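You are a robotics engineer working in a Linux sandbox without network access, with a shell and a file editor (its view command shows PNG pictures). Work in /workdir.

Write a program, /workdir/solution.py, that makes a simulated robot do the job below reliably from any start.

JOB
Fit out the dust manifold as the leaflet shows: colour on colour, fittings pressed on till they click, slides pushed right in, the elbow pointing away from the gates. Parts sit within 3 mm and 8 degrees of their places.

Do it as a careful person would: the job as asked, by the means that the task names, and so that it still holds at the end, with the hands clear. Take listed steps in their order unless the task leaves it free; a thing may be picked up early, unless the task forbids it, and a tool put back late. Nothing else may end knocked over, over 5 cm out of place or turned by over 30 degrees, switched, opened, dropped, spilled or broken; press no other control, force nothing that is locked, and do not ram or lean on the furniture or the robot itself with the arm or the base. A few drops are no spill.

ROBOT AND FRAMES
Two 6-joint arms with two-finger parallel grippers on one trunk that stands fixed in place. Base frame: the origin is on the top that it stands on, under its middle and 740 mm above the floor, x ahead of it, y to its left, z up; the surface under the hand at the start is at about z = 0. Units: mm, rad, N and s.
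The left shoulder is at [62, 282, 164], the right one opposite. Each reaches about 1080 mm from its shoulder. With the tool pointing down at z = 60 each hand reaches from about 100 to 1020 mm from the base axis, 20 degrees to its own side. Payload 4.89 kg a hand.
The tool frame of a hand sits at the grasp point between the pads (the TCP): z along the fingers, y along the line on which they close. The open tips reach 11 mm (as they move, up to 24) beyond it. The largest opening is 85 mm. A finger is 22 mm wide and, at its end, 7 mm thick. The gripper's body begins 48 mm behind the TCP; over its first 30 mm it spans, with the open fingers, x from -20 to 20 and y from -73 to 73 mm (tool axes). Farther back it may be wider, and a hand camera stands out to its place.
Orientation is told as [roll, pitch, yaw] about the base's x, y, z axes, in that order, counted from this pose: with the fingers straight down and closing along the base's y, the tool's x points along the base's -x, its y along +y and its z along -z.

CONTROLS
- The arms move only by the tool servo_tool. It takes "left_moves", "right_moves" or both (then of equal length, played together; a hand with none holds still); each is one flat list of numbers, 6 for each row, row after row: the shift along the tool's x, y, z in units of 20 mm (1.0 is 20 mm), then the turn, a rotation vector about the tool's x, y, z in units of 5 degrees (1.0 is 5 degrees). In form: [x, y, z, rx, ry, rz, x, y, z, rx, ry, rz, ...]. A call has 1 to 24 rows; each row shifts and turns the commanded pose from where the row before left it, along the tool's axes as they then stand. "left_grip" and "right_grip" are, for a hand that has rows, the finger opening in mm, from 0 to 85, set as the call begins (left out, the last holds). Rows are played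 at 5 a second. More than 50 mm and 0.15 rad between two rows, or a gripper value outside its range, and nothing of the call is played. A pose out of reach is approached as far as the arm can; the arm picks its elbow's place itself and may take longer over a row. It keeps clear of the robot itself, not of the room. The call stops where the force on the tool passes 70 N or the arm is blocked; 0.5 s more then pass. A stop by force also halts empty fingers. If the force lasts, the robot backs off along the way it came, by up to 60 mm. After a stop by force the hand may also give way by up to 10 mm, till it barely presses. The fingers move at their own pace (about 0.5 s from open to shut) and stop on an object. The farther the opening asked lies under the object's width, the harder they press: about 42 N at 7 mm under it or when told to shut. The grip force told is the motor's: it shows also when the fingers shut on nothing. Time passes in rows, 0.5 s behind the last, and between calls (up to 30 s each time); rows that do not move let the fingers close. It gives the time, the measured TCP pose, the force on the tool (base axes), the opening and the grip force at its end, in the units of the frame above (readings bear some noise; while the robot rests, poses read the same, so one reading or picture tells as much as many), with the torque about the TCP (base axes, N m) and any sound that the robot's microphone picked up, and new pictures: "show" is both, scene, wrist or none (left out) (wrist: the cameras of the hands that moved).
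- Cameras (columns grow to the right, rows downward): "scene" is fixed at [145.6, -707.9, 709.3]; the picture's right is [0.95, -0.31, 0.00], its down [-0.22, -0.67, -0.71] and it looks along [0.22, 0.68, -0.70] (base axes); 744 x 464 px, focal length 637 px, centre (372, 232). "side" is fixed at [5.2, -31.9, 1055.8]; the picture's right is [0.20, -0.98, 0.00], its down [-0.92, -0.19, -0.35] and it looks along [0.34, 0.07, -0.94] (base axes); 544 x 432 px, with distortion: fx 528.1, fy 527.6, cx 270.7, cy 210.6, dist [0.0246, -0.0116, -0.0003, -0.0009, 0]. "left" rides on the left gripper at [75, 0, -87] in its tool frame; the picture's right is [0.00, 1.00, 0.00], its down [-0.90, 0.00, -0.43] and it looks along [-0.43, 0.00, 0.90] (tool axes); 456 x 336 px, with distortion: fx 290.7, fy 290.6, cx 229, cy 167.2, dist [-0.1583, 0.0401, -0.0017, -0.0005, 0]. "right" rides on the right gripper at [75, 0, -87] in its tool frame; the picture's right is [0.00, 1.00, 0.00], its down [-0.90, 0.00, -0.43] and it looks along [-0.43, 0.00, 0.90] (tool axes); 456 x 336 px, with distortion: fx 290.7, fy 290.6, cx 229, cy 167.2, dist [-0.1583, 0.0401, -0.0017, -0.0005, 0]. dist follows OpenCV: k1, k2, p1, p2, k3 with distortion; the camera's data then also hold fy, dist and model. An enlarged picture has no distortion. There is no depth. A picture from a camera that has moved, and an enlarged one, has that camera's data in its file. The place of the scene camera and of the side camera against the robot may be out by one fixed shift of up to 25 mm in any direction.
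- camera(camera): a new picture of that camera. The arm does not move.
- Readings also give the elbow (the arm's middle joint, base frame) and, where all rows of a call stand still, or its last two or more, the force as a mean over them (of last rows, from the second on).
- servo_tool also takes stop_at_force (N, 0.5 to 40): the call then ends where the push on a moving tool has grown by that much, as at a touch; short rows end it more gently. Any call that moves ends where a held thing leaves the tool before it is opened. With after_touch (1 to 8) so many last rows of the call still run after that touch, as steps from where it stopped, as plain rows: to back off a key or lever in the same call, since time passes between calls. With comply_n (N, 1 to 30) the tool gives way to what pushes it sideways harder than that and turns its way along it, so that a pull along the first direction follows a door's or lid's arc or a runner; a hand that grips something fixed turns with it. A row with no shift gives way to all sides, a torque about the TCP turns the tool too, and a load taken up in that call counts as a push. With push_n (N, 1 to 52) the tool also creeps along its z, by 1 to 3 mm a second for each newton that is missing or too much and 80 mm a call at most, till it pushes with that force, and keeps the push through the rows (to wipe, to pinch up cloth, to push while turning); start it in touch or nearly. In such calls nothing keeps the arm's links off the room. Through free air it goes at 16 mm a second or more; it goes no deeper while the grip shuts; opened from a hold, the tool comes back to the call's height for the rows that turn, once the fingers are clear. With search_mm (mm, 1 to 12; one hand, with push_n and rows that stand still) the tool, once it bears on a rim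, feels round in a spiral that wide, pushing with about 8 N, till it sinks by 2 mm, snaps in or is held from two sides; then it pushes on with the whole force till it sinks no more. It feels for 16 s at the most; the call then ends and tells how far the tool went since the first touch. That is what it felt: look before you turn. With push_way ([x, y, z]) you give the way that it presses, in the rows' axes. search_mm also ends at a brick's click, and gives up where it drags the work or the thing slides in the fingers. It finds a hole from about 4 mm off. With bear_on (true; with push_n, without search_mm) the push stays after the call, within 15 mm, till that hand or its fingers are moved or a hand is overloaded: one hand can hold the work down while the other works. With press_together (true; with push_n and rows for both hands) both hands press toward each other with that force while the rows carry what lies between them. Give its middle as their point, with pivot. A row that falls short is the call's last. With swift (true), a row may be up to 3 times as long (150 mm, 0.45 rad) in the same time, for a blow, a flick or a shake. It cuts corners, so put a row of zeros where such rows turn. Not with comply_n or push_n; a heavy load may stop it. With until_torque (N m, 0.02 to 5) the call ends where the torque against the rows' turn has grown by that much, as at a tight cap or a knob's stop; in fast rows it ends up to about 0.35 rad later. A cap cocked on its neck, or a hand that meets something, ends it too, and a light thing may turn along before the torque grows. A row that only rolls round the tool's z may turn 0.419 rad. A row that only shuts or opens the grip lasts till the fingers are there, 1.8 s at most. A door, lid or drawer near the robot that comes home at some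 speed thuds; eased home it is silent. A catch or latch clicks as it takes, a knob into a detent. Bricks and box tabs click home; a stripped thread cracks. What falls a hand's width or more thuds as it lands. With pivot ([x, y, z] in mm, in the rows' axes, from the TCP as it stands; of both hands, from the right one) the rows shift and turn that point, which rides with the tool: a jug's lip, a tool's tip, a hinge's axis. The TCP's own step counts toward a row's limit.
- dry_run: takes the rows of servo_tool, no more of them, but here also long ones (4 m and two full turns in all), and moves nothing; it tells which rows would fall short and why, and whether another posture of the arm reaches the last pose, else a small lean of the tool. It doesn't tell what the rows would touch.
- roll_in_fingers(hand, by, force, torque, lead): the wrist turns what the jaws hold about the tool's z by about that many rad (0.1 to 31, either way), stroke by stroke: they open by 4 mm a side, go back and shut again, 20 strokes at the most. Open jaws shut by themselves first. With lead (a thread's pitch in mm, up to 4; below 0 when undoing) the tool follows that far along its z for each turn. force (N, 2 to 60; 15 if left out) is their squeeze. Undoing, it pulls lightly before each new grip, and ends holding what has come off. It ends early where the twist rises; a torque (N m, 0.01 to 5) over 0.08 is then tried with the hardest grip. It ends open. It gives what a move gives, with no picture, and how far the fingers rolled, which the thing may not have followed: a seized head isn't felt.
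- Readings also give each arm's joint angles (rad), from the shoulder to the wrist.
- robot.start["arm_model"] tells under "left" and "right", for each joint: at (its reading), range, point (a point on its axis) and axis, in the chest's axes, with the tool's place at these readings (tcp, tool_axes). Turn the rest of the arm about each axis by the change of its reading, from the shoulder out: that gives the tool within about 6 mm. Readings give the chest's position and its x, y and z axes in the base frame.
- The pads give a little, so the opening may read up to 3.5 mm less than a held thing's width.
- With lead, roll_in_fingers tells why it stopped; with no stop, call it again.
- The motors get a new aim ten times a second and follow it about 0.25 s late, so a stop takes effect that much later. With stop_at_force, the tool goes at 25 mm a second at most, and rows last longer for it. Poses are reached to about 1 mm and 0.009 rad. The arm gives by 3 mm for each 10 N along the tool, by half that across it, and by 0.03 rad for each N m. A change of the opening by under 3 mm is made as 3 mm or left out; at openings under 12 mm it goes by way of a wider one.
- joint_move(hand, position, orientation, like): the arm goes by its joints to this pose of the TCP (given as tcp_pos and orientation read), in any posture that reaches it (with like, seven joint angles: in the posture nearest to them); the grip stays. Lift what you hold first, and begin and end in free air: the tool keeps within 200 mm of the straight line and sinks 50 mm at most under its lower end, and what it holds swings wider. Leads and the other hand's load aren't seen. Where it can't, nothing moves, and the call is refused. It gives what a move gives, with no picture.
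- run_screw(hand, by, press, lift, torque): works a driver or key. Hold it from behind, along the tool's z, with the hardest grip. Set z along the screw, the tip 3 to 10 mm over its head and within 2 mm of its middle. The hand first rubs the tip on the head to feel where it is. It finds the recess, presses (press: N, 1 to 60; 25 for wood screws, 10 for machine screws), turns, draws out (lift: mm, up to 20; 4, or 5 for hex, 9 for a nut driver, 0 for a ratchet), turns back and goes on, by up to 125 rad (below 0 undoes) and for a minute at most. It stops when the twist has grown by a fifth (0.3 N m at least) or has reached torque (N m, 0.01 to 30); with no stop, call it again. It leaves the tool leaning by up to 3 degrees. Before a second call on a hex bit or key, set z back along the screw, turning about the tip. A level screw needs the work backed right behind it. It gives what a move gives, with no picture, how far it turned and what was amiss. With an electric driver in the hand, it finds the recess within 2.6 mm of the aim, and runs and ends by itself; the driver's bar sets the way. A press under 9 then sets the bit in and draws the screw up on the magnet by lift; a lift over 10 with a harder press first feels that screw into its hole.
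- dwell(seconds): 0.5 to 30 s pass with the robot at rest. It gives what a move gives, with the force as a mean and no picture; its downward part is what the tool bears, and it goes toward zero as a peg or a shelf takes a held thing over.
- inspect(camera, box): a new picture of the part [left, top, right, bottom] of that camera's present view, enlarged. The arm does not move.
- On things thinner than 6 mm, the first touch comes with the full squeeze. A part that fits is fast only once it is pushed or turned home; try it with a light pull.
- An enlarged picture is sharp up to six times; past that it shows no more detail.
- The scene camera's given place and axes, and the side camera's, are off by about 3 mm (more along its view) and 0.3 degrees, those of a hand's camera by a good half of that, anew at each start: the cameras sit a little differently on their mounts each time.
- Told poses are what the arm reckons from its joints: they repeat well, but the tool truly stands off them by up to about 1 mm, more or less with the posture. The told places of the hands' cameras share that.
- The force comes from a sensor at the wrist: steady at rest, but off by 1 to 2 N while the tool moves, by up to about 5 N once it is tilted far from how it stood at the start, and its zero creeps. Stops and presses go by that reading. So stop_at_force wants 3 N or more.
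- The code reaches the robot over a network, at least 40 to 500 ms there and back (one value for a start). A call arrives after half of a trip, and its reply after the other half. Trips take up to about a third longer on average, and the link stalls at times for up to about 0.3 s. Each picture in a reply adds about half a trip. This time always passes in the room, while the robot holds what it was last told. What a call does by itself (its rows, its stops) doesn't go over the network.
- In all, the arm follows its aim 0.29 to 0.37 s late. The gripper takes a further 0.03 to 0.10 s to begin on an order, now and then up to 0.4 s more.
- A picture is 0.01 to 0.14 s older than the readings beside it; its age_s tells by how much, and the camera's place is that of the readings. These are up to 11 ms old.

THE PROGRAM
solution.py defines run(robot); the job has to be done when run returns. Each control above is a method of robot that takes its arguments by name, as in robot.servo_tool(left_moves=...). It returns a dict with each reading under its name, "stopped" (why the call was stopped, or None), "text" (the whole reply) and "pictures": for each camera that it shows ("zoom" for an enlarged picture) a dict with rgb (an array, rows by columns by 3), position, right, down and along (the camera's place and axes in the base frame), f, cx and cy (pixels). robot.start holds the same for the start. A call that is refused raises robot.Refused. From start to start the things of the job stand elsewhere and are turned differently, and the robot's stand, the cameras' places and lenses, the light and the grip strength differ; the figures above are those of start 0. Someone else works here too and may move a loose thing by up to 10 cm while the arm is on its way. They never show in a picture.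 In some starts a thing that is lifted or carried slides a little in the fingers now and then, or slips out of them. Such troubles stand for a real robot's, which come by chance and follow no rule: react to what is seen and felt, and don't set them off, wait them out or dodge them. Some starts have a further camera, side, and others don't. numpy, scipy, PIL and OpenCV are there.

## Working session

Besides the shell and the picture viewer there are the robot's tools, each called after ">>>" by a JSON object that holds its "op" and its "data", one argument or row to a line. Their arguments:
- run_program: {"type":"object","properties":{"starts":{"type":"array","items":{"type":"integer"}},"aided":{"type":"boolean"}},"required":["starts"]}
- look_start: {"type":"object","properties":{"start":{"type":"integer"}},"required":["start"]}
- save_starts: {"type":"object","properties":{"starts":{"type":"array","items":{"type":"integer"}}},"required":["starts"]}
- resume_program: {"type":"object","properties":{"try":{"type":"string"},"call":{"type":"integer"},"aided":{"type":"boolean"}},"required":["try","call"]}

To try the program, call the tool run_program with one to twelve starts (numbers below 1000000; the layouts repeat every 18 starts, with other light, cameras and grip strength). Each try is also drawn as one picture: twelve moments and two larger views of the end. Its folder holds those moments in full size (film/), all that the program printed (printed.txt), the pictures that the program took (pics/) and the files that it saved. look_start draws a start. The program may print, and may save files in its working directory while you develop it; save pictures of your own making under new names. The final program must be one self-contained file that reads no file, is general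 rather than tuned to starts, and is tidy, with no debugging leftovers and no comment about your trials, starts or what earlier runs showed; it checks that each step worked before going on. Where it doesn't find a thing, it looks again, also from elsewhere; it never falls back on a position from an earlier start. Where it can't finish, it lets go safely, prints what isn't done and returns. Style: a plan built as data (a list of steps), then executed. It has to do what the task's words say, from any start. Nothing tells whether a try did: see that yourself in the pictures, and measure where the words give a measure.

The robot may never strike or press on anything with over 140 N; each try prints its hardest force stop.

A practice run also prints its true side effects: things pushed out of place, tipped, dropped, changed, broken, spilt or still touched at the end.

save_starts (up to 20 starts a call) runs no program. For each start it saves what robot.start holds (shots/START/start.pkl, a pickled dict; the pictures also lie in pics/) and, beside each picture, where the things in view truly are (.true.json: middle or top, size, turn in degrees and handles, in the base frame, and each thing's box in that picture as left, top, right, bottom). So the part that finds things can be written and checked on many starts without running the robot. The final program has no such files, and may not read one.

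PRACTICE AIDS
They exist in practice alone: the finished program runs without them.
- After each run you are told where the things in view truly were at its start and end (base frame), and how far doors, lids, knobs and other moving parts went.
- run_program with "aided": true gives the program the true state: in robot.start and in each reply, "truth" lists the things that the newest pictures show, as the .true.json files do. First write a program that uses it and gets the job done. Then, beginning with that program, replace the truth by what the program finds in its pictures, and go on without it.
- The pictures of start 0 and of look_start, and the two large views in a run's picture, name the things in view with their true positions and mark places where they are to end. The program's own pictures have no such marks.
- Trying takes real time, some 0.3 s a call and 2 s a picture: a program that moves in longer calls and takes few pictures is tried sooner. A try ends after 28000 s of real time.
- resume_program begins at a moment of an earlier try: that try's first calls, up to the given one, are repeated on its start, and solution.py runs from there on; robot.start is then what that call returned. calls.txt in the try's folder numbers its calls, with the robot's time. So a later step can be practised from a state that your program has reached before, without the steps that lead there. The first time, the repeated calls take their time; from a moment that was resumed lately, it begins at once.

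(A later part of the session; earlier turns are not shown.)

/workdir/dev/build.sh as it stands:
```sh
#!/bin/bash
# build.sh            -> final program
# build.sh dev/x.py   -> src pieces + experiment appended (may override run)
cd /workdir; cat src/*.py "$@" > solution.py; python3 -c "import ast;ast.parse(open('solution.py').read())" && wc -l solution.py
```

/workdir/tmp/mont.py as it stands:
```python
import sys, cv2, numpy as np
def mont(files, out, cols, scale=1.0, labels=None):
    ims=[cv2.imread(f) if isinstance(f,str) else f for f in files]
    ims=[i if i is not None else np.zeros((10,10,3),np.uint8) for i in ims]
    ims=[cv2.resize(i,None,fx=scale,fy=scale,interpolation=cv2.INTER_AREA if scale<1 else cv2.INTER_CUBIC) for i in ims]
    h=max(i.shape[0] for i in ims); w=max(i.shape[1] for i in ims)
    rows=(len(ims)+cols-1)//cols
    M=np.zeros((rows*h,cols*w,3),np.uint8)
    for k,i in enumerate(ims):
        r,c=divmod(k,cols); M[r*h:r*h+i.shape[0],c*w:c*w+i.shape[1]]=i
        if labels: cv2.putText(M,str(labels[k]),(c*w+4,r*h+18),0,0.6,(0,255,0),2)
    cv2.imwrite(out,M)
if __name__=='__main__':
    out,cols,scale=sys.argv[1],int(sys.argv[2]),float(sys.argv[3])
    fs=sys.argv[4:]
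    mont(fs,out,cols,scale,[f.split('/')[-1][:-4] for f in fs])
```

>>> {"op": "run_program", "data": {
  "starts": [0,5],
  "aided": true
}}

```text
start 0: the program ran to its end; ended at 32 s after 34 calls; force stops 0; side effects: none; picture: runs/008_start0/film.png
truly, at the start (base frame, mm): manifold base middle [292.0, 65.0, 37.0], turned 172.0 degrees; gate slide middle [233.0, -235.0, 29.0], turned 174.0 degrees; gate slide middle [315.0, -221.0, 29.0], turned -92.0 degrees; gate slide middle [403.0, -224.0, 29.0], turned -92.0 degrees; red blast gate middle [338.0, 324.0, 29.0], turned 11.0 degrees; red hose cuff middle [465.0, 360.0, 30.0], turned -4.0 degrees; yellow blast gate middle [424.0, 214.0, 25.0], turned -93.0 degrees; yellow hose cuff middle [181.0, 378.0, 30.0], turned -60.0 degrees; blue blast gate middle [218.0, 214.0, 25.0], turned -3.0 degrees; blue hose cuff middle [378.0, 406.0, 34.0], turned -36.0 degrees; outlet elbow middle [430.0, -343.0, 29.0], turned -9.0 degrees; blanking cap middle [224.0, -307.0, 18.0], turned -92.0 degrees; blanking cap middle [312.0, -163.0, 15.0], turned -94.0 degrees; leaflet middle [584.0, 50.0, 133.0], turned -86.0 degrees; slide board middle [314.0, -266.0, 9.0], turned -92.0 degrees; gate board middle [325.0, 320.0, 5.0], turned -90.0 degrees
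truly, at the end (base frame, mm): manifold base middle [292.0, 65.0, 37.0], turned 172.0 degrees; gate slide middle [233.0, -235.0, 29.0], turned 174.0 degrees; gate slide middle [315.0, -221.0, 29.0], turned -92.0 degrees; gate slide middle [403.0, -224.0, 29.0], turned -92.0 degrees; red blast gate middle [338.0, 324.0, 29.0], turned 11.0 degrees; red hose cuff middle [465.0, 360.0, 30.0], turned -4.0 degrees; yellow blast gate middle [424.0, 214.0, 25.0], turned -93.0 degrees; yellow hose cuff middle [181.0, 378.0, 30.0], turned -60.0 degrees; blue blast gate middle [218.0, 214.0, 25.0], turned -3.0 degrees; blue hose cuff middle [378.0, 406.0, 34.0], turned -36.0 degrees; outlet elbow middle [430.0, -343.0, 29.0], turned -9.0 degrees; blanking cap middle [224.0, -307.0, 18.0], turned -92.0 degrees; blanking cap middle [312.0, -163.0, 15.0], turned -94.0 degrees; slide board middle [314.0, -266.0, 9.0], turned -92.0 degrees

start 5: the program ran to its end; ended at 38 s after 34 calls; force stops 0; side effects: none; picture: runs/008_start5/film.png
truly, at the start (base frame, mm): manifold base middle [347.0, -5.0, 37.0], turned -165.0 degrees; gate slide middle [287.0, -265.0, 29.0], turned -90.0 degrees; gate slide middle [384.0, -194.0, 12.0], turned -93.0 degrees; gate slide middle [479.0, -264.0, 29.0], turned -42.0 degrees; red blast gate middle [375.0, 225.0, 29.0], turned -90.0 degrees; red hose cuff middle [304.0, 327.0, 34.0], turned -15.0 degrees; yellow blast gate middle [490.0, 179.0, 27.0], turned 141.0 degrees; yellow hose cuff middle [171.0, 330.0, 25.0], turned 73.0 degrees; blue blast gate middle [276.0, 184.0, 29.0], turned 50.0 degrees; blue hose cuff middle [473.0, 297.0, 34.0], turned -125.0 degrees; outlet elbow middle [518.0, -334.0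, 25.0], turned 111.0 degrees; blanking cap middle [305.0, -208.0, 15.0], turned -180.0 degrees; blanking cap middle [320.0, -343.0, 18.0], turned -157.0 degrees; leaflet middle [657.0, 7.0, 133.0], turned -90.0 degrees; gate board middle [375.0, 270.0, 5.0], turned -90.0 degrees; slide board middle [375.0, -310.0, 9.0], turned -90.0 degrees
truly, at the end (base frame, mm): manifold base middle [347.0, -5.0, 37.0], turned -165.0 degrees; gate slide middle [287.0, -265.0, 29.0], turned -90.0 degrees; gate slide middle [384.0, -194.0, 12.0], turned -93.0 degrees; gate slide middle [479.0, -264.0, 29.0], turned -42.0 degrees; red blast gate middle [375.0, 225.0, 29.0], turned -90.0 degrees; red hose cuff middle [304.0, 327.0, 34.0], turned -15.0 degrees; yellow blast gate middle [490.0, 179.0, 27.0], turned 141.0 degrees; yellow hose cuff middle [171.0, 330.0, 25.0], turned 73.0 degrees; blue blast gate middle [276.0, 184.0, 29.0], turned 50.0 degrees; blue hose cuff middle [473.0, 297.0, 34.0], turned -125.0 degrees; outlet elbow middle [518.0, -334.0, 25.0], turned 111.0 degrees; blanking cap middle [305.0, -208.0, 15.0], turned -180.0 degrees; blanking cap middle [320.0, -343.0, 18.0], turned -157.0 degrees; slide board middle [375.0, -310.0, 9.0], turned -90.0 degrees
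```

```bash
cd /workdir && cat runs/008_start0/log.txt | cut -c1-420; python3 tmp/mont.py tmp/a.png 4 0.85 $(ls runs/008_start0/pics/*_{left,right}.png runs/008_start5/pics/*_{left,right}.png | grep -v 000_); ls runs/008_start0/pics | grep -c png
```

```text
(330, -330) right [ 355. -236.  280.] [ 0.34 -0.15  1.84  1.34  1.81  0.33] 4.9
<class 'list'> [{'name': 'manifold base', 'centre': [292.0, 65.0, 37.0], 'size': [300.0, 170.0, 74.0], 'yaw': 172.0, 'tilt': 0, 'foot_top_z': [0.0, 74.0]}, {'name': 'gate slide', 'centre': [233.0, -235.0, 29.0], 'size': [43.0, 67.0, 24.0], 'yaw': 174.0, 'tilt': 0, 'foot_top_z': [17.0, 41.0]}, {'name': 'gate slide' ['stopped', 'text', 'taken', 'truth', 'pictures']
(310, 0) right [365. -81. 279.] [ 0.35 -0.05  1.78  1.47  1.23  0.  ] 2.7
(330, 280) right [385. 200. 280.] [0.75 0.47 1.18 1.55 1.15 0.42] 3.3
(120, 260) right [200. 204. 280.] [0.98 0.34 1.37 1.56 1.16 0.31] 4.0
(440, -400) right [ 467. -304.  282.] [0.13 0.01 1.7  1.41 1.88 0.13] 4.2
(200, -300) right [ 227. -291.  295.] [ 0.08 -0.62  2.08  1.2   1.65 -0.26] 2.5
27
```

View /workdir/tmp/a.png

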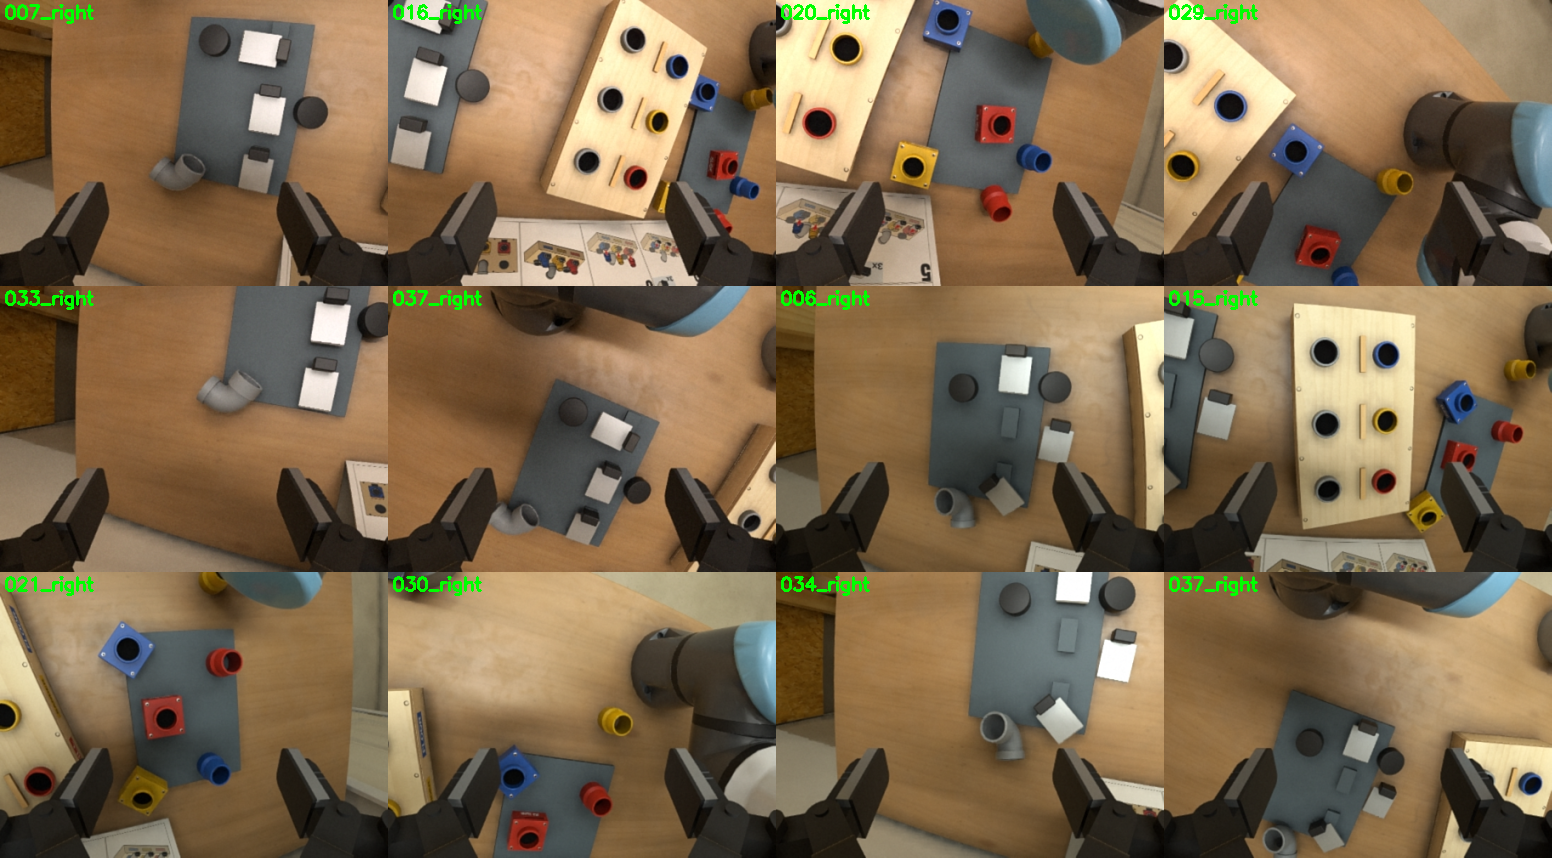

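>>> {"op": "run_program", "data": {
  "starts": [1,3,4,6,7,10,11,12,13,14,15,16],
  "aided": true
}}

```text
start 1: the program ran to its end; ended at 33 s after 30 calls; force stops 0; side effects: none; picture: runs/009_start1/film.png
truly, at the start (base frame, mm): manifold base middle [261.0, -15.0, 37.0], turned -86.0 degrees; gate slide middle [186.0, -238.0, 29.0], turned -97.0 degrees; gate slide middle [274.0, -249.0, 29.0], turned -97.0 degrees; gate slide middle [361.0, -260.0, 29.0], turned -97.0 degrees; red blast gate middle [285.0, 225.0, 29.0], turned -94.0 degrees; red hose cuff middle [371.0, 342.0, 34.0], turned 79.0 degrees; yellow blast gate middle [394.0, 215.0, 29.0], turned 102.0 degrees; yellow hose cuff middle [107.0, 285.0, 25.0], turned 20.0 degrees; blue blast gate middle [163.0, 212.0, 29.0], turned 41.0 degrees; blue hose cuff middle [279.0, 359.0, 34.0], turned -13.0 degrees; outlet elbow middle [358.0, -406.0, 27.0], turned -62.0 degrees; blanking cap middle [200.0, -306.0, 18.0], turned -108.0 degrees; blanking cap middle [263.0, -339.0, 18.0], turned -97.0 degrees; leaflet middle [542.0, -13.0, 133.0], turned -90.0 degrees; slide board middle [269.0, -294.0, 9.0], turned -97.0 degrees; gate board middle [288.0, 270.0, 5.0], turned -94.0 degrees
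truly, at the end (base frame, mm): manifold base middle [261.0, -15.0, 37.0], turned -86.0 degrees; gate slide middle [186.0, -238.0, 29.0], turned -97.0 degrees; gate slide middle [274.0, -249.0, 29.0], turned -97.0 degrees; gate slide middle [361.0, -260.0, 29.0], turned -97.0 degrees; red blast gate middle [285.0, 225.0, 29.0], turned -94.0 degrees; red hose cuff middle [371.0, 342.0, 34.0], turned 79.0 degrees; yellow blast gate middle [394.0, 215.0, 29.0], turned 102.0 degrees; yellow hose cuff middle [107.0, 285.0, 25.0], turned 20.0 degrees; blue blast gate middle [163.0, 212.0, 29.0], turned 41.0 degrees; blue hose cuff middle [279.0, 359.0, 34.0], turned -13.0 degrees; outlet elbow middle [358.0, -406.0, 27.0], turned -62.0 degrees; blanking cap middle [200.0, -306.0, 18.0], turned -108.0 degrees; blanking cap middle [263.0, -339.0, 18.0], turned -97.0 degrees; slide board middle [269.0, -294.0, 9.0], turned -97.0 degrees

start 3: the program ran to its end; ended at 54 s after 50 calls; force stops 0; side effects: none; picture: runs/009_start3/film.png
truly, at the start (base frame, mm): manifold base middle [337.0, -68.0, 37.0], turned -92.0 degrees; gate slide middle [244.0, -301.0, 29.0], turned -88.0 degrees; gate slide middle [331.0, -297.0, 29.0], turned -88.0 degrees; gate slide middle [419.0, -294.0, 29.0], turned -88.0 degrees; red blast gate middle [315.0, 239.0, 29.0], turned -65.0 degrees; red hose cuff middle [419.0, 322.0, 31.0], turned 81.0 degrees; yellow blast gate middle [448.0, 167.0, 29.0], turned 158.0 degrees; yellow hose cuff middle [187.0, 281.0, 31.0], turned 7.0 degrees; blue blast gate middle [213.0, 154.0, 29.0], turned -93.0 degrees; blue hose cuff middle [410.0, 251.0, 34.0], turned 5.0 degrees; outlet elbow middle [413.0, -358.0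, 29.0], turned -63.0 degrees; blanking cap middle [267.0, -374.0, 18.0], turned 53.0 degrees; blanking cap middle [336.0, -387.0, 18.0], turned -88.0 degrees; leaflet middle [596.0, -67.0, 133.0], turned -90.0 degrees; gate board middle [325.0, 220.0, 5.0], turned -90.0 degrees; slide board middle [334.0, -342.0, 9.0], turned -88.0 degrees
truly, at the end (base frame, mm): manifold base middle [337.0, -68.0, 37.0], turned -92.0 degrees; gate slide middle [244.0, -301.0, 29.0], turned -88.0 degrees; gate slide middle [331.0, -297.0, 29.0], turned -88.0 degrees; gate slide middle [419.0, -294.0, 29.0], turned -88.0 degrees; red blast gate middle [315.0, 239.0, 29.0], turned -65.0 degrees; red hose cuff middle [419.0, 322.0, 31.0], turned 81.0 degrees; yellow blast gate middle [448.0, 167.0, 29.0], turned 158.0 degrees; yellow hose cuff middle [187.0, 281.0, 31.0], turned 7.0 degrees; blue blast gate middle [213.0, 154.0, 29.0], turned -93.0 degrees; blue hose cuff middle [410.0, 251.0, 34.0], turned 5.0 degrees; outlet elbow middle [413.0, -358.0, 29.0], turned -63.0 degrees; blanking cap middle [267.0, -374.0, 18.0], turned 53.0 degrees; blanking cap middle [336.0, -387.0, 18.0], turned -88.0 degrees; slide board middle [334.0, -342.0, 9.0], turned -88.0 degrees

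start 4: the program ran to its end; ended at 33 s after 36 calls; force stops 0; side effects: none; picture: runs/009_start4/film.png
truly, at the start (base frame, mm): manifold base middle [342.0, -64.0, 37.0], turned -12.0 degrees; gate slide middle [295.0, -257.0, 29.0], turned -96.0 degrees; gate slide middle [383.0, -267.0, 29.0], turned -96.0 degrees; gate slide middle [470.0, -277.0, 29.0], turned -96.0 degrees; red blast gate middle [379.0, 161.0, 25.0], turned 11.0 degrees; red hose cuff middle [490.0, 378.0, 29.0], turned 52.0 degrees; yellow blast gate middle [463.0, 225.0, 29.0], turned -90.0 degrees; yellow hose cuff middle [201.0, 336.0, 25.0], turned -89.0 degrees; blue blast gate middle [283.0, 216.0, 29.0], turned 31.0 degrees; blue hose cuff middle [375.0, 315.0, 34.0], turned -90.0 degrees; outlet elbow middle [475.0, -387.0, 30.0], turned -161.0 degrees; blanking cap middle [286.0, -347.0, 18.0], turned -96.0 degrees; blanking cap middle [384.0, -349.0, 18.0], turned -47.0 degrees; gate board middle [375.0, 270.0, 5.0], turned -90.0 degrees; leaflet middle [640.0, -59.0, 133.0], turned -90.0 degrees; slide board middle [378.0, -312.0, 9.0], turned -96.0 degrees
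truly, at the end (base frame, mm): manifold base middle [342.0, -64.0, 37.0], turned -12.0 degrees; gate slide middle [295.0, -257.0, 29.0], turned -96.0 degrees; gate slide middle [383.0, -267.0, 29.0], turned -96.0 degrees; gate slide middle [470.0, -277.0, 29.0], turned -96.0 degrees; red blast gate middle [379.0, 161.0, 25.0], turned 11.0 degrees; red hose cuff middle [490.0, 378.0, 29.0], turned 52.0 degrees; yellow blast gate middle [463.0, 225.0, 29.0], turned -90.0 degrees; yellow hose cuff middle [201.0, 336.0, 25.0], turned -89.0 degrees; blue blast gate middle [283.0, 216.0, 29.0], turned 31.0 degrees; blue hose cuff middle [375.0, 315.0, 34.0], turned -90.0 degrees; outlet elbow middle [475.0, -387.0, 30.0], turned -161.0 degrees; blanking cap middle [286.0, -347.0, 18.0], turned -96.0 degrees; blanking cap middle [384.0, -349.0, 18.0], turned -47.0 degrees; slide board middle [378.0, -312.0, 9.0], turned -96.0 degrees

start 6: the program ran to its end; ended at 39 s after 30 calls; force stops 0; side effects: none; picture: runs/009_start6/film.png
truly, at the start (base frame, mm): manifold base middle [238.0, -29.0, 37.0], turned 122.0 degrees; gate slide middle [174.0, -270.0, 29.0], turned 148.0 degrees; gate slide middle [275.0, -265.0, 29.0], turned -90.0 degrees; gate slide middle [402.0, -258.0, 21.0], turned -11.0 degrees; red blast gate middle [275.0, 225.0, 29.0], turned -90.0 degrees; red hose cuff middle [415.0, 341.0, 30.0], turned -54.0 degrees; yellow blast gate middle [363.0, 225.0, 29.0], turned -90.0 degrees; yellow hose cuff middle [51.0, 265.0, 25.0], turned -16.0 degrees; blue blast gate middle [187.0, 225.0, 29.0], turned -90.0 degrees; blue hose cuff middle [275.0, 315.0, 34.0], turned -90.0 degrees; outlet elbow middle [359.0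, -408.0, 27.0], turned -54.0 degrees; blanking cap middle [187.0, -355.0, 18.0], turned -90.0 degrees; blanking cap middle [275.0, -355.0, 18.0], turned -90.0 degrees; leaflet middle [543.0, 24.0, 133.0], turned -94.0 degrees; slide board middle [275.0, -310.0, 9.0], turned -90.0 degrees; gate board middle [275.0, 270.0, 5.0], turned -90.0 degrees
truly, at the end (base frame, mm): manifold base middle [238.0, -29.0, 37.0], turned 122.0 degrees; gate slide middle [174.0, -270.0, 29.0], turned 148.0 degrees; gate slide middle [275.0, -265.0, 29.0], turned -90.0 degrees; gate slide middle [402.0, -258.0, 21.0], turned -11.0 degrees; red blast gate middle [275.0, 225.0, 29.0], turned -90.0 degrees; red hose cuff middle [415.0, 341.0, 30.0], turned -54.0 degrees; yellow blast gate middle [363.0, 225.0, 29.0], turned -90.0 degrees; yellow hose cuff middle [51.0, 265.0, 25.0], turned -16.0 degrees; blue blast gate middle [187.0, 225.0, 29.0], turned -90.0 degrees; blue hose cuff middle [275.0, 315.0, 34.0], turned -90.0 degrees; outlet elbow middle [359.0, -408.0, 27.0], turned -54.0 degrees; blanking cap middle [187.0, -355.0, 18.0], turned -90.0 degrees; blanking cap middle [275.0, -355.0, 18.0], turned -90.0 degrees; slide board middle [275.0, -310.0, 9.0], turned -90.0 degrees

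start 7: the program ran to its end; ended at 53 s after 46 calls; force stops 0; side effects: none; picture: runs/009_start7/film.png
truly, at the start (base frame, mm): manifold base middle [243.0, 8.0, 37.0], turned -146.0 degrees; gate slide middle [187.0, -215.0, 29.0], turned -90.0 degrees; gate slide middle [298.0, -203.0, 29.0], turned -132.0 degrees; gate slide middle [396.0, -205.0, 23.0], turned 97.0 degrees; red blast gate middle [278.0, 280.0, 29.0], turned -86.0 degrees; red hose cuff middle [415.0, 374.0, 30.0], turned -80.0 degrees; yellow blast gate middle [366.0, 286.0, 29.0], turned -86.0 degrees; yellow hose cuff middle [42.0, 290.0, 25.0], turned 29.0 degrees; blue blast gate middle [188.0, 233.0, 29.0], turned -91.0 degrees; blue hose cuff middle [328.0, 381.0, 34.0], turned 138.0 degrees; outlet elbow middle [390.0, -296.0, 29.0], turned -102.0 degrees; blanking cap middle [193.0, -275.0, 18.0], turned -79.0 degrees; blanking cap middle [275.0, -305.0, 18.0], turned -90.0 degrees; leaflet middle [549.0, 76.0, 133.0], turned -90.0 degrees; slide board middle [275.0, -260.0, 9.0], turned -90.0 degrees; gate board middle [276.0, 325.0, 5.0], turned -86.0 degrees
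truly, at the end (base frame, mm): manifold base middle [243.0, 8.0, 37.0], turned -146.0 degrees; gate slide middle [187.0, -215.0, 29.0], turned -90.0 degrees; gate slide middle [298.0, -203.0, 29.0], turned -132.0 degrees; gate slide middle [396.0, -205.0, 23.0], turned 97.0 degrees; red blast gate middle [278.0, 280.0, 29.0], turned -86.0 degrees; red hose cuff middle [415.0, 374.0, 30.0], turned -80.0 degrees; yellow blast gate middle [366.0, 286.0, 29.0], turned -86.0 degrees; yellow hose cuff middle [42.0, 290.0, 25.0], turned 29.0 degrees; blue blast gate middle [188.0, 233.0, 29.0], turned -91.0 degrees; blue hose cuff middle [328.0, 381.0, 34.0], turned 138.0 degrees; outlet elbow middle [390.0, -296.0, 29.0], turned -102.0 degrees; blanking cap middle [193.0, -275.0, 18.0], turned -79.0 degrees; blanking cap middle [275.0, -305.0, 18.0], turned -90.0 degrees; gate board middle [276.0, 325.0, 5.0], turned -86.0 degrees

start 10: the program ran to its end; ended at 30 s after 30 calls; force stops 0; side effects: none; picture: runs/009_start10/film.png
truly, at the start (base frame, mm): manifold base middle [268.0, 53.0, 37.0], turned 175.0 degrees; gate slide middle [187.0, -265.0, 29.0], turned -90.0 degrees; gate slide middle [275.0, -265.0, 29.0], turned -90.0 degrees; gate slide middle [363.0, -265.0, 29.0], turned -90.0 degrees; red blast gate middle [275.0, 225.0, 29.0], turned -90.0 degrees; red hose cuff middle [412.0, 316.0, 31.0], turned 99.0 degrees; yellow blast gate middle [377.0, 242.0, 29.0], turned 17.0 degrees; yellow hose cuff middle [183.0, 329.0, 34.0], turned -156.0 degrees; blue blast gate middle [154.0, 225.0, 29.0], turned -165.0 degrees; blue hose cuff middle [272.0, 341.0, 34.0], turned -4.0 degrees; outlet elbow middle [416.0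, -381.0, 23.0], turned -15.0 degrees; blanking cap middle [187.0, -355.0, 18.0], turned -90.0 degrees; blanking cap middle [266.0, -336.0, 18.0], turned 134.0 degrees; leaflet middle [555.0, -47.0, 133.0], turned -89.0 degrees; slide board middle [275.0, -310.0, 9.0], turned -90.0 degrees; gate board middle [275.0, 270.0, 5.0], turned -90.0 degrees
truly, at the end (base frame, mm): manifold base middle [268.0, 53.0, 37.0], turned 175.0 degrees; gate slide middle [187.0, -265.0, 29.0], turned -90.0 degrees; gate slide middle [275.0, -265.0, 29.0], turned -90.0 degrees; gate slide middle [363.0, -265.0, 29.0], turned -90.0 degrees; red blast gate middle [275.0, 225.0, 29.0], turned -90.0 degrees; red hose cuff middle [412.0, 316.0, 31.0], turned 99.0 degrees; yellow blast gate middle [377.0, 242.0, 29.0], turned 17.0 degrees; yellow hose cuff middle [183.0, 329.0, 34.0], turned -156.0 degrees; blue blast gate middle [154.0, 225.0, 29.0], turned -165.0 degrees; blue hose cuff middle [272.0, 341.0, 34.0], turned -4.0 degrees; outlet elbow middle [416.0, -381.0, 23.0], turned -15.0 degrees; blanking cap middle [187.0, -355.0, 18.0], turned -90.0 degrees; blanking cap middle [266.0, -336.0, 18.0], turned 134.0 degrees; slide board middle [275.0, -310.0, 9.0], turned -90.0 degrees

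start 11: the program ran to its end; ended at 65 s after 49 calls; force stops 0; side effects: none; picture: runs/009_start11/film.png
truly, at the start (base frame, mm): manifold base middle [402.0, 14.0, 37.0], turned -74.0 degrees; gate slide middle [287.0, -215.0, 29.0], turned -90.0 degrees; gate slide middle [375.0, -215.0, 29.0], turned -90.0 degrees; gate slide middle [463.0, -215.0, 29.0], turned -90.0 degrees; red blast gate middle [341.0, 296.0, 29.0], turned -179.0 degrees; red hose cuff middle [504.0, 414.0, 29.0], turned -150.0 degrees; yellow blast gate middle [516.0, 303.0, 25.0], turned -93.0 degrees; yellow hose cuff middle [234.0, 341.0, 30.0], turned 41.0 degrees; blue blast gate middle [254.0, 238.0, 27.0], turned -175.0 degrees; blue hose cuff middle [429.0, 377.0, 34.0], turned -147.0 degrees; outlet elbow middle [459.0, -367.0, 24.0], turned 11.0 degrees; blanking cap middle [287.0, -305.0, 18.0], turned -90.0 degrees; blanking cap middle [375.0, -305.0, 18.0], turned -90.0 degrees; slide board middle [375.0, -260.0, 9.0], turned -90.0 degrees; gate board middle [375.0, 320.0, 5.0], turned -90.0 degrees; leaflet middle [648.0, 17.0, 133.0], turned -92.0 degrees
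truly, at the end (base frame, mm): manifold base middle [402.0, 14.0, 37.0], turned -74.0 degrees; gate slide middle [287.0, -215.0, 29.0], turned -90.0 degrees; gate slide middle [375.0, -215.0, 29.0], turned -90.0 degrees; gate slide middle [463.0, -215.0, 29.0], turned -90.0 degrees; red blast gate middle [341.0, 296.0, 29.0], turned -179.0 degrees; red hose cuff middle [504.0, 414.0, 29.0], turned -150.0 degrees; yellow blast gate middle [516.0, 303.0, 25.0], turned -93.0 degrees; yellow hose cuff middle [234.0, 341.0, 30.0], turned 41.0 degrees; blue blast gate middle [254.0, 238.0, 27.0], turned -175.0 degrees; blue hose cuff middle [429.0, 377.0, 34.0], turned -147.0 degrees; outlet elbow middle [459.0, -367.0, 24.0], turned 11.0 degrees; blanking cap middle [287.0, -305.0, 18.0], turned -90.0 degrees; blanking cap middle [375.0, -305.0, 18.0], turned -90.0 degrees; gate board middle [375.0, 320.0, 5.0], turned -90.0 degrees

start 12: the program ran to its end; ended at 55 s after 50 calls; force stops 0; side effects: none; picture: runs/009_start12/film.png
truly, at the start (base frame, mm): manifold base middle [288.0, 22.0, 37.0], turned 11.0 degrees; gate slide middle [230.0, -265.0, 29.0], turned 134.0 degrees; gate slide middle [331.0, -213.0, 22.0], turned 24.0 degrees; gate slide middle [447.0, -213.0, 22.0], turned -39.0 degrees; red blast gate middle [334.0, 220.0, 29.0], turned -94.0 degrees; red hose cuff middle [452.0, 336.0, 34.0], turned -69.0 degrees; yellow blast gate middle [422.0, 213.0, 29.0], turned -94.0 degrees; yellow hose cuff middle [135.0, 296.0, 25.0], turned 115.0 degrees; blue blast gate middle [238.0, 244.0, 29.0], turned -86.0 degrees; blue hose cuff middle [343.0, 342.0, 34.0], turned 2.0 degrees; outlet elbow middle [456.0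, -390.0, 26.0], turned -64.0 degrees; blanking cap middle [246.0, -351.0, 18.0], turned -86.0 degrees; blanking cap middle [333.0, -345.0, 18.0], turned -86.0 degrees; leaflet middle [595.0, -20.0, 133.0], turned -90.0 degrees; slide board middle [330.0, -300.0, 9.0], turned -86.0 degrees; gate board middle [337.0, 265.0, 5.0], turned -94.0 degrees
truly, at the end (base frame, mm): manifold base middle [288.0, 22.0, 37.0], turned 11.0 degrees; gate slide middle [230.0, -265.0, 29.0], turned 134.0 degrees; gate slide middle [331.0, -213.0, 22.0], turned 24.0 degrees; gate slide middle [447.0, -213.0, 22.0], turned -39.0 degrees; red blast gate middle [334.0, 220.0, 29.0], turned -94.0 degrees; red hose cuff middle [452.0, 336.0, 34.0], turned -69.0 degrees; yellow blast gate middle [422.0, 213.0, 29.0], turned -94.0 degrees; yellow hose cuff middle [135.0, 296.0, 25.0], turned 115.0 degrees; blue blast gate middle [238.0, 244.0, 29.0], turned -86.0 degrees; blue hose cuff middle [343.0, 342.0, 34.0], turned 2.0 degrees; outlet elbow middle [456.0, -390.0, 26.0], turned -64.0 degrees; blanking cap middle [246.0, -351.0, 18.0], turned -86.0 degrees; blanking cap middle [333.0, -345.0, 18.0], turned -86.0 degrees; slide board middle [330.0, -300.0, 9.0], turned -86.0 degrees

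start 13: the program ran to its end; ended at 57 s after 51 calls; force stops 0; side effects: none; picture: runs/009_start13/film.png
truly, at the start (base frame, mm): manifold base middle [327.0, -94.0, 37.0], turned -83.0 degrees; gate slide middle [237.0, -315.0, 29.0], turned -90.0 degrees; gate slide middle [325.0, -315.0, 29.0], turned -90.0 degrees; gate slide middle [413.0, -315.0, 29.0], turned -90.0 degrees; red blast gate middle [325.0, 175.0, 29.0], turned -90.0 degrees; red hose cuff middle [462.0, 252.0, 31.0], turned 120.0 degrees; yellow blast gate middle [422.0, 149.0, 29.0], turned -55.0 degrees; yellow hose cuff middle [141.0, 283.0, 25.0], turned -36.0 degrees; blue blast gate middle [224.0, 136.0, 29.0], turned -29.0 degrees; blue hose cuff middle [278.0, 324.0, 30.0], turned 89.0 degrees; outlet elbow middle [484.0, -415.0, 23.0], turned -25.0 degrees; blanking cap middle [260.0, -398.0, 18.0], turned -94.0 degrees; blanking cap middle [325.0, -405.0, 18.0], turned -90.0 degrees; leaflet middle [598.0, -119.0, 133.0], turned -88.0 degrees; gate board middle [325.0, 220.0, 5.0], turned -90.0 degrees; slide board middle [325.0, -360.0, 9.0], turned -90.0 degrees
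truly, at the end (base frame, mm): manifold base middle [327.0, -94.0, 37.0], turned -83.0 degrees; gate slide middle [237.0, -315.0, 29.0], turned -90.0 degrees; gate slide middle [325.0, -315.0, 29.0], turned -90.0 degrees; gate slide middle [413.0, -315.0, 29.0], turned -90.0 degrees; red blast gate middle [325.0, 175.0, 29.0], turned -90.0 degrees; red hose cuff middle [462.0, 252.0, 31.0], turned 120.0 degrees; yellow blast gate middle [422.0, 149.0, 29.0], turned -55.0 degrees; yellow hose cuff middle [141.0, 283.0, 25.0], turned -36.0 degrees; blue blast gate middle [224.0, 136.0, 29.0], turned -29.0 degrees; blue hose cuff middle [278.0, 324.0, 30.0], turned 89.0 degrees; outlet elbow middle [484.0, -415.0, 23.0], turned -25.0 degrees; blanking cap middle [260.0, -398.0, 18.0], turned -94.0 degrees; blanking cap middle [325.0, -405.0, 18.0], turned -90.0 degrees; slide board middle [325.0, -360.0, 9.0], turned -90.0 degrees

start 14: the program ran to its end; ended at 56 s after 50 calls; force stops 0; side effects: none; picture: runs/009_start14/film.png
truly, at the start (base frame, mm): manifold base middle [299.0, -97.0, 37.0], turned -11.0 degrees; gate slide middle [258.0, -350.0, 29.0], turned -97.0 degrees; gate slide middle [344.0, -358.0, 29.0], turned 55.0 degrees; gate slide middle [433.0, -370.0, 29.0], turned -97.0 degrees; red blast gate middle [325.0, 125.0, 29.0], turned -90.0 degrees; red hose cuff middle [408.0, 253.0, 34.0], turned 39.0 degrees; yellow blast gate middle [461.0, 138.0, 27.0], turned -109.0 degrees; yellow hose cuff middle [97.0, 146.0, 25.0], turned 24.0 degrees; blue blast gate middle [204.0, 74.0, 26.0], turned 123.0 degrees; blue hose cuff middle [271.0, 251.0, 34.0], turned -36.0 degrees; outlet elbow middle [461.0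, -479.0, 28.0], turned -19.0 degrees; blanking cap middle [248.0, -440.0, 18.0], turned -97.0 degrees; blanking cap middle [336.0, -450.0, 18.0], turned -97.0 degrees; leaflet middle [606.0, -104.0, 133.0], turned -89.0 degrees; slide board middle [341.0, -405.0, 9.0], turned -97.0 degrees; gate board middle [325.0, 170.0, 5.0], turned -90.0 degrees
truly, at the end (base frame, mm): manifold base middle [299.0, -97.0, 37.0], turned -11.0 degrees; gate slide middle [258.0, -350.0, 29.0], turned -97.0 degrees; gate slide middle [344.0, -358.0, 29.0], turned 55.0 degrees; gate slide middle [433.0, -370.0, 29.0], turned -97.0 degrees; red blast gate middle [325.0, 125.0, 29.0], turned -90.0 degrees; red hose cuff middle [408.0, 253.0, 34.0], turned 39.0 degrees; yellow blast gate middle [461.0, 138.0, 27.0], turned -109.0 degrees; yellow hose cuff middle [97.0, 146.0, 25.0], turned 24.0 degrees; blue blast gate middle [204.0, 74.0, 26.0], turned 123.0 degrees; blue hose cuff middle [271.0, 251.0, 34.0], turned -36.0 degrees; outlet elbow middle [461.0, -479.0, 28.0], turned -19.0 degrees; blanking cap middle [248.0, -440.0, 18.0], turned -97.0 degrees; blanking cap middle [336.0, -450.0, 18.0], turned -97.0 degrees; slide board middle [341.0, -405.0, 9.0], turned -97.0 degrees

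start 15: the program ran to its end; ended at 34 s after 36 calls; force stops 0; side effects: none; picture: runs/009_start15/film.png
truly, at the start (base frame, mm): manifold base middle [304.0, -85.0, 37.0], turned -77.0 degrees; gate slide middle [187.0, -315.0, 29.0], turned -90.0 degrees; gate slide middle [275.0, -315.0, 29.0], turned -90.0 degrees; gate slide middle [363.0, -315.0, 29.0], turned -90.0 degrees; red blast gate middle [274.0, 188.0, 29.0], turned 32.0 degrees; red hose cuff middle [348.0, 282.0, 34.0], turned 145.0 degrees; yellow blast gate middle [396.0, 175.0, 29.0], turned 161.0 degrees; yellow hose cuff middle [-19.0, 185.0, 25.0], turned -87.0 degrees; blue blast gate middle [173.0, 148.0, 29.0], turned -178.0 degrees; blue hose cuff middle [275.0, 265.0, 34.0], turned -90.0 degrees; outlet elbow middle [439.0, -448.0, 25.0], turned 4.0 degrees; blanking cap middle [229.0, -386.0, 18.0], turned -53.0 degrees; blanking cap middle [316.0, -401.0, 18.0], turned 170.0 degrees; leaflet middle [542.0, -123.0, 133.0], turned -92.0 degrees; gate board middle [275.0, 220.0, 5.0], turned -90.0 degrees; slide board middle [275.0, -360.0, 9.0], turned -90.0 degrees
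truly, at the end (base frame, mm): manifold base middle [304.0, -85.0, 37.0], turned -77.0 degrees; gate slide middle [187.0, -315.0, 29.0], turned -90.0 degrees; gate slide middle [275.0, -315.0, 29.0], turned -90.0 degrees; gate slide middle [363.0, -315.0, 29.0], turned -90.0 degrees; red blast gate middle [274.0, 188.0, 29.0], turned 32.0 degrees; red hose cuff middle [348.0, 282.0, 34.0], turned 145.0 degrees; yellow blast gate middle [396.0, 175.0, 29.0], turned 161.0 degrees; yellow hose cuff middle [-19.0, 185.0, 25.0], turned -87.0 degrees; blue blast gate middle [173.0, 148.0, 29.0], turned -178.0 degrees; blue hose cuff middle [275.0, 265.0, 34.0], turned -90.0 degrees; outlet elbow middle [439.0, -448.0, 25.0], turned 4.0 degrees; blanking cap middle [229.0, -386.0, 18.0], turned -53.0 degrees; blanking cap middle [316.0, -401.0, 18.0], turned 170.0 degrees; slide board middle [275.0, -360.0, 9.0], turned -90.0 degrees; leaflet middle [542.0, -123.0, 133.0], turned -92.0 degrees

start 16: the program ran to its end; ended at 63 s after 47 calls; force stops 0; side effects: none; picture: runs/009_start16/film.png
truly, at the start (base frame, mm): manifold base middle [364.0, -15.0, 37.0], turned -118.0 degrees; gate slide middle [283.0, -252.0, 29.0], turned -97.0 degrees; gate slide middle [385.0, -239.0, 26.0], turned -63.0 degrees; gate slide middle [503.0, -267.0, 19.0], turned 3.0 degrees; red blast gate middle [375.0, 225.0, 29.0], turned -90.0 degrees; red hose cuff middle [461.0, 379.0, 30.0], turned -17.0 degrees; yellow blast gate middle [463.0, 225.0, 29.0], turned -90.0 degrees; yellow hose cuff middle [124.0, 185.0, 25.0], turned -51.0 degrees; blue blast gate middle [285.0, 247.0, 29.0], turned 95.0 degrees; blue hose cuff middle [300.0,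 346.0, 34.0], turned 85.0 degrees; outlet elbow middle [453.0, -367.0, 30.0], turned -55.0 degrees; blanking cap middle [273.0, -341.0, 18.0], turned -97.0 degrees; blanking cap middle [363.0, -324.0, 18.0], turned 101.0 degrees; slide board middle [365.0, -307.0, 9.0], turned -97.0 degrees; leaflet middle [648.0, 18.0, 133.0], turned -93.0 degrees; gate board middle [375.0, 270.0, 5.0], turned -90.0 degrees
truly, at the end (base frame, mm): manifold base middle [364.0, -15.0, 37.0], turned -118.0 degrees; gate slide middle [283.0, -252.0, 29.0], turned -97.0 degrees; gate slide middle [385.0, -239.0, 26.0], turned -63.0 degrees; gate slide middle [503.0, -267.0, 19.0], turned 3.0 degrees; red blast gate middle [375.0, 225.0, 29.0], turned -90.0 degrees; red hose cuff middle [461.0, 379.0, 30.0], turned -17.0 degrees; yellow blast gate middle [463.0, 225.0, 29.0], turned -90.0 degrees; yellow hose cuff middle [124.0, 185.0, 25.0], turned -51.0 degrees; blue blast gate middle [285.0, 247.0, 29.0], turned 95.0 degrees; blue hose cuff middle [300.0, 346.0, 34.0], turned 85.0 degrees; outlet elbow middle [453.0, -367.0, 30.0], turned -55.0 degrees; blanking cap middle [273.0, -341.0, 18.0], turned -97.0 degrees; blanking cap middle [363.0, -324.0, 18.0], turned 101.0 degrees; slide board middle [365.0, -307.0, 9.0], turned -97.0 degrees
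```

```bash
cd /workdir
grep -h trouble runs/009*/log.txt; L=""; for s in 3 11 14; do L="$L $(ls runs/009_start$s/pics/*_{left,right}.png | grep -v 000_ | sort | tail -4)"; done; python3 tmp/mont.py tmp/a.png 4 0.7 $L
```

```text
(440, -400) trouble the right hand did not arrive: stopped in row 15 (right hand): the arm was blocked; the commanded pose is now the measured one
(440, -400) trouble the right hand did not arrive: stopped in row 15 (right hand): the arm was blocked; the commanded pose is now the measured one
(440, -400) trouble the right hand did not arrive: stopped in row 16 (right hand): the arm was blocked (hand on something outside); the commanded pose is now the measured one
```

View /workdir/tmp/a.png

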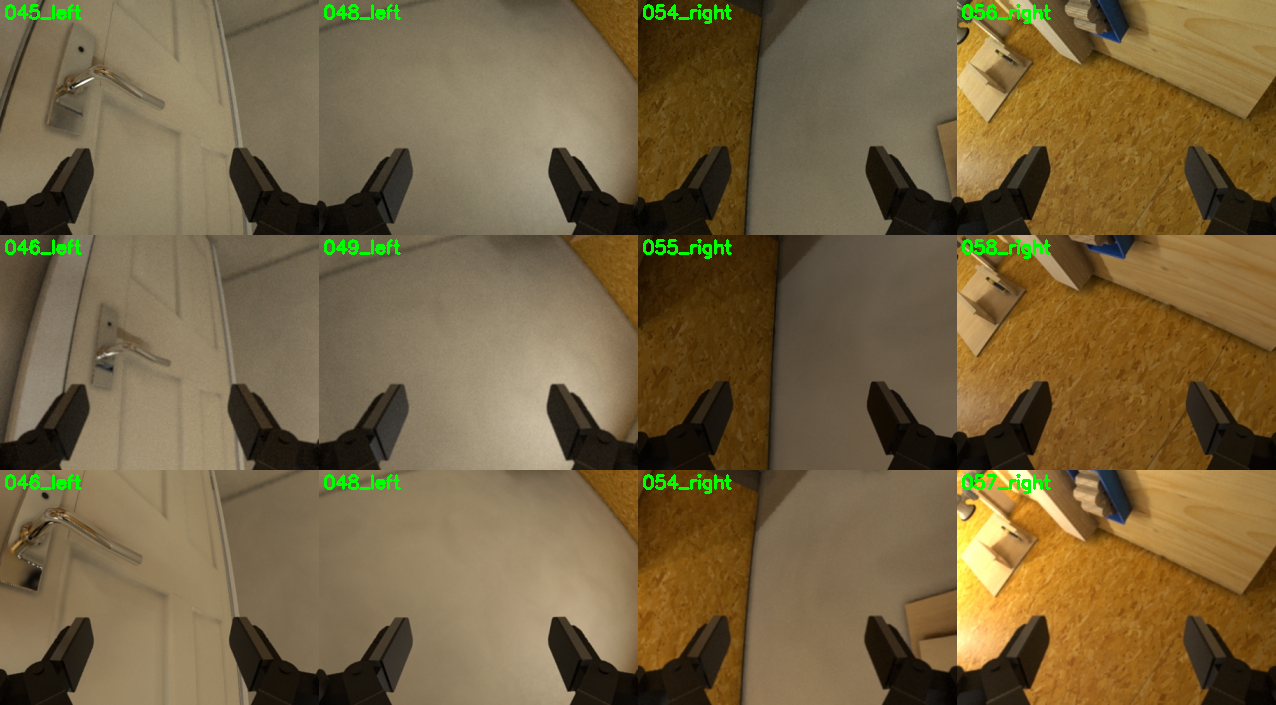

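```bash
cd /workdir && grep -l trouble runs/009*/log.txt; for f in $(grep -l trouble runs/009*/log.txt); do d=$(dirname $f); grep -v class $f | cut -c1-100; grep -n -i block $d/calls.txt | cut -c1-300; done; ls runs/009_start1 runs/009_start1/film; head -c 600 runs/009_start1/calls.txt
```

```text
runs/009_start1/log.txt
runs/009_start10/log.txt
runs/009_start6/log.txt
(330, -330) right [ 356. -236.  281.] [ 0.34 -0.14  1.84  1.34  1.81  0.33] 5.8
(310, 0) right [365. -80. 279.] [ 0.35 -0.05  1.78  1.47  1.23 -0.  ] 3.0
(330, 280) right [356. 186. 280.] [0.76 0.32 1.44 1.82 1.14 0.82] 3.3
(120, 260) right [175. 180. 280.] [0.99 0.19 1.6  1.79 1.14 0.69] 6.5
(440, -400) trouble the right hand did not arrive: stopped in row 15 (right hand): the arm was block
(200, -300) right [ 228. -289.  297.] [ 0.08 -0.62  2.08  1.2   1.64 -0.26] 3.5
(330, -330) right [ 356. -237.  281.] [ 0.34 -0.14  1.84  1.34  1.82  0.34] 5.4
(310, 0) right [366. -80. 279.] [ 0.35 -0.05  1.78  1.47  1.23 -0.  ] 2.5
(330, 280) right [357. 186. 280.] [0.76 0.32 1.44 1.83 1.14 0.82] 3.3
(120, 260) right [176. 181. 280.] [0.98 0.19 1.59 1.79 1.14 0.68] 6.5
(440, -400) trouble the right hand did not arrive: stopped in row 15 (right hand): the arm was block
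(200, -300) right [ 228. -289.  296.] [ 0.08 -0.62  2.08  1.2   1.64 -0.26] 3.3
(330, -330) right [ 356. -236.  280.] [ 0.34 -0.14  1.84  1.34  1.81  0.34] 5.9
(310, 0) right [365. -80. 279.] [ 0.35 -0.05  1.78  1.47  1.23 -0.  ] 2.6
(330, 280) right [355. 186. 281.] [0.76 0.32 1.45 1.83 1.14 0.83] 2.7
(120, 260) right [176. 180. 280.] [0.98 0.19 1.59 1.78 1.14 0.69] 3.8
(440, -400) trouble the right hand did not arrive: stopped in row 16 (right hand): the arm was block
(200, -300) right [ 228. -290.  296.] [ 0.08 -0.63  2.08  1.2   1.64 -0.26] 2.9
runs/009_start1:
calls.txt
data.pkl
film
film.png
log.txt
pics
printed.txt
solution.py

runs/009_start1/film:
00_0s.png
01_6s.png
02_6s.png
03_12s.png
04_12s.png
05_17s.png
06_17s.png
07_23s.png
08_23s.png
09_28s.png
10_28s.png
11_33s.png
1 1.4 s servo_tool
2 2.5 s servo_tool
3 5.8 s servo_tool
4 7.5 s servo_tool
5 7.8 s camera
6 8.2 s inspect
7 8.6 s inspect
8 9.0 s inspect
9 9.4 s inspect
10 11.9 s servo_tool
11 12.1 s camera
12 12.5 s inspect
13 15.2 s servo_tool
14 15.5 s camera
15 15.9 s inspect
16 16.3 s inspect
17 16.7 s inspect
18 17.1 s inspect
19 20.6 s servo_tool
20 22.6 s servo_tool
21 22.9 s camera
22 23.4 s inspect
23 23.7 s inspect
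24 28.1 s servo_tool
25 30.6 s servo_tool
26 30.9 s camera
27 31.3 s inspect
28 31.6 s inspect
29 32.0 s inspect
30 32.4 s inspect
```

```bash
cd /workdir && python3 tmp/mont.py tmp/a.png 2 1 runs/009_start1/film/09_28s.png runs/009_start10/film/09*.png shots/1/pics/000_side.png shots/10/pics/000_side.png; ls runs/005_start1/pics | grep png | tr '\n' ' '; cat dev/e2.py | head -30
```

```text
000_left.png 000_right.png 000_scene.png 000_side.png 005_zoom.png 007_zoom.png 010_zoom.png 012_zoom.png 013_right.png 015_zoom.png 016_right.png 019_zoom.png 020_right.png 022_zoom.png 023_right.png 025_zoom.png 026_right.png 030_zoom.png 034_left.png 037_left.png 039_scene.png 040_side.png import sys
def run(robot):
    sys.stdout=open('log.txt','w',buffering=1)
    x=X(robot); t0=time.time()
    def aim(h,cam,target,right):
        al=np.array(target,float)-cam; al/=np.linalg.norm(al); rt=np.array(right,float); rt-=al*(al@rt); rt/=np.linalg.norm(rt); dn=np.cross(al,rt)
        R=np.stack([rt,dn,al],1)@np.array([[0,1,0],[-0.902,0,-0.432],[-0.432,0,0.902]])
        r=x.go(h,np.array(cam)-R@[75,0,-87],R); x.brief(h,r)
    x.line('right',[330,-140,260]); x.line('left',[400,330,300])
    T=np.array([330,-140,260.])
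    aim('left',[330,200,330],[330,-140,330],[1,0,0])
    x.call('inspect',camera='left',box=[60,40,398,296])
    x.go('right',T,down(90)); x.call('inspect',camera='left',box=[60,40,398,296])
    x.go('right',T,down(-90)); x.call('inspect',camera='left',box=[60,40,398,296])
    for g in (85,60,44,26,0):
        x.brief('right',x.grip('right',g)); x.zoom('left',T+[0,0,35],72); x.call('camera',camera='right')
    x.go('right',T,down(0)); x.grip('right',44); x.zoom('left',T+[0,0,35],72)
    x.go('right',[330,-560,300],down(-20),grip=85)
    aim('left',[330,250,330],[0,0,200],[0.6,-0.8,0]); x.call('camera',camera='left')
    aim('left',[330,330,330],[600,-100,400],[0.8,0.5,0]); x.call('camera',camera='left')
    x.go('left',[330,560,300],down(20))
    x.call('camera',camera='scene'); x.call('camera',camera='side')
    print(time.time()-t0,t0)
```

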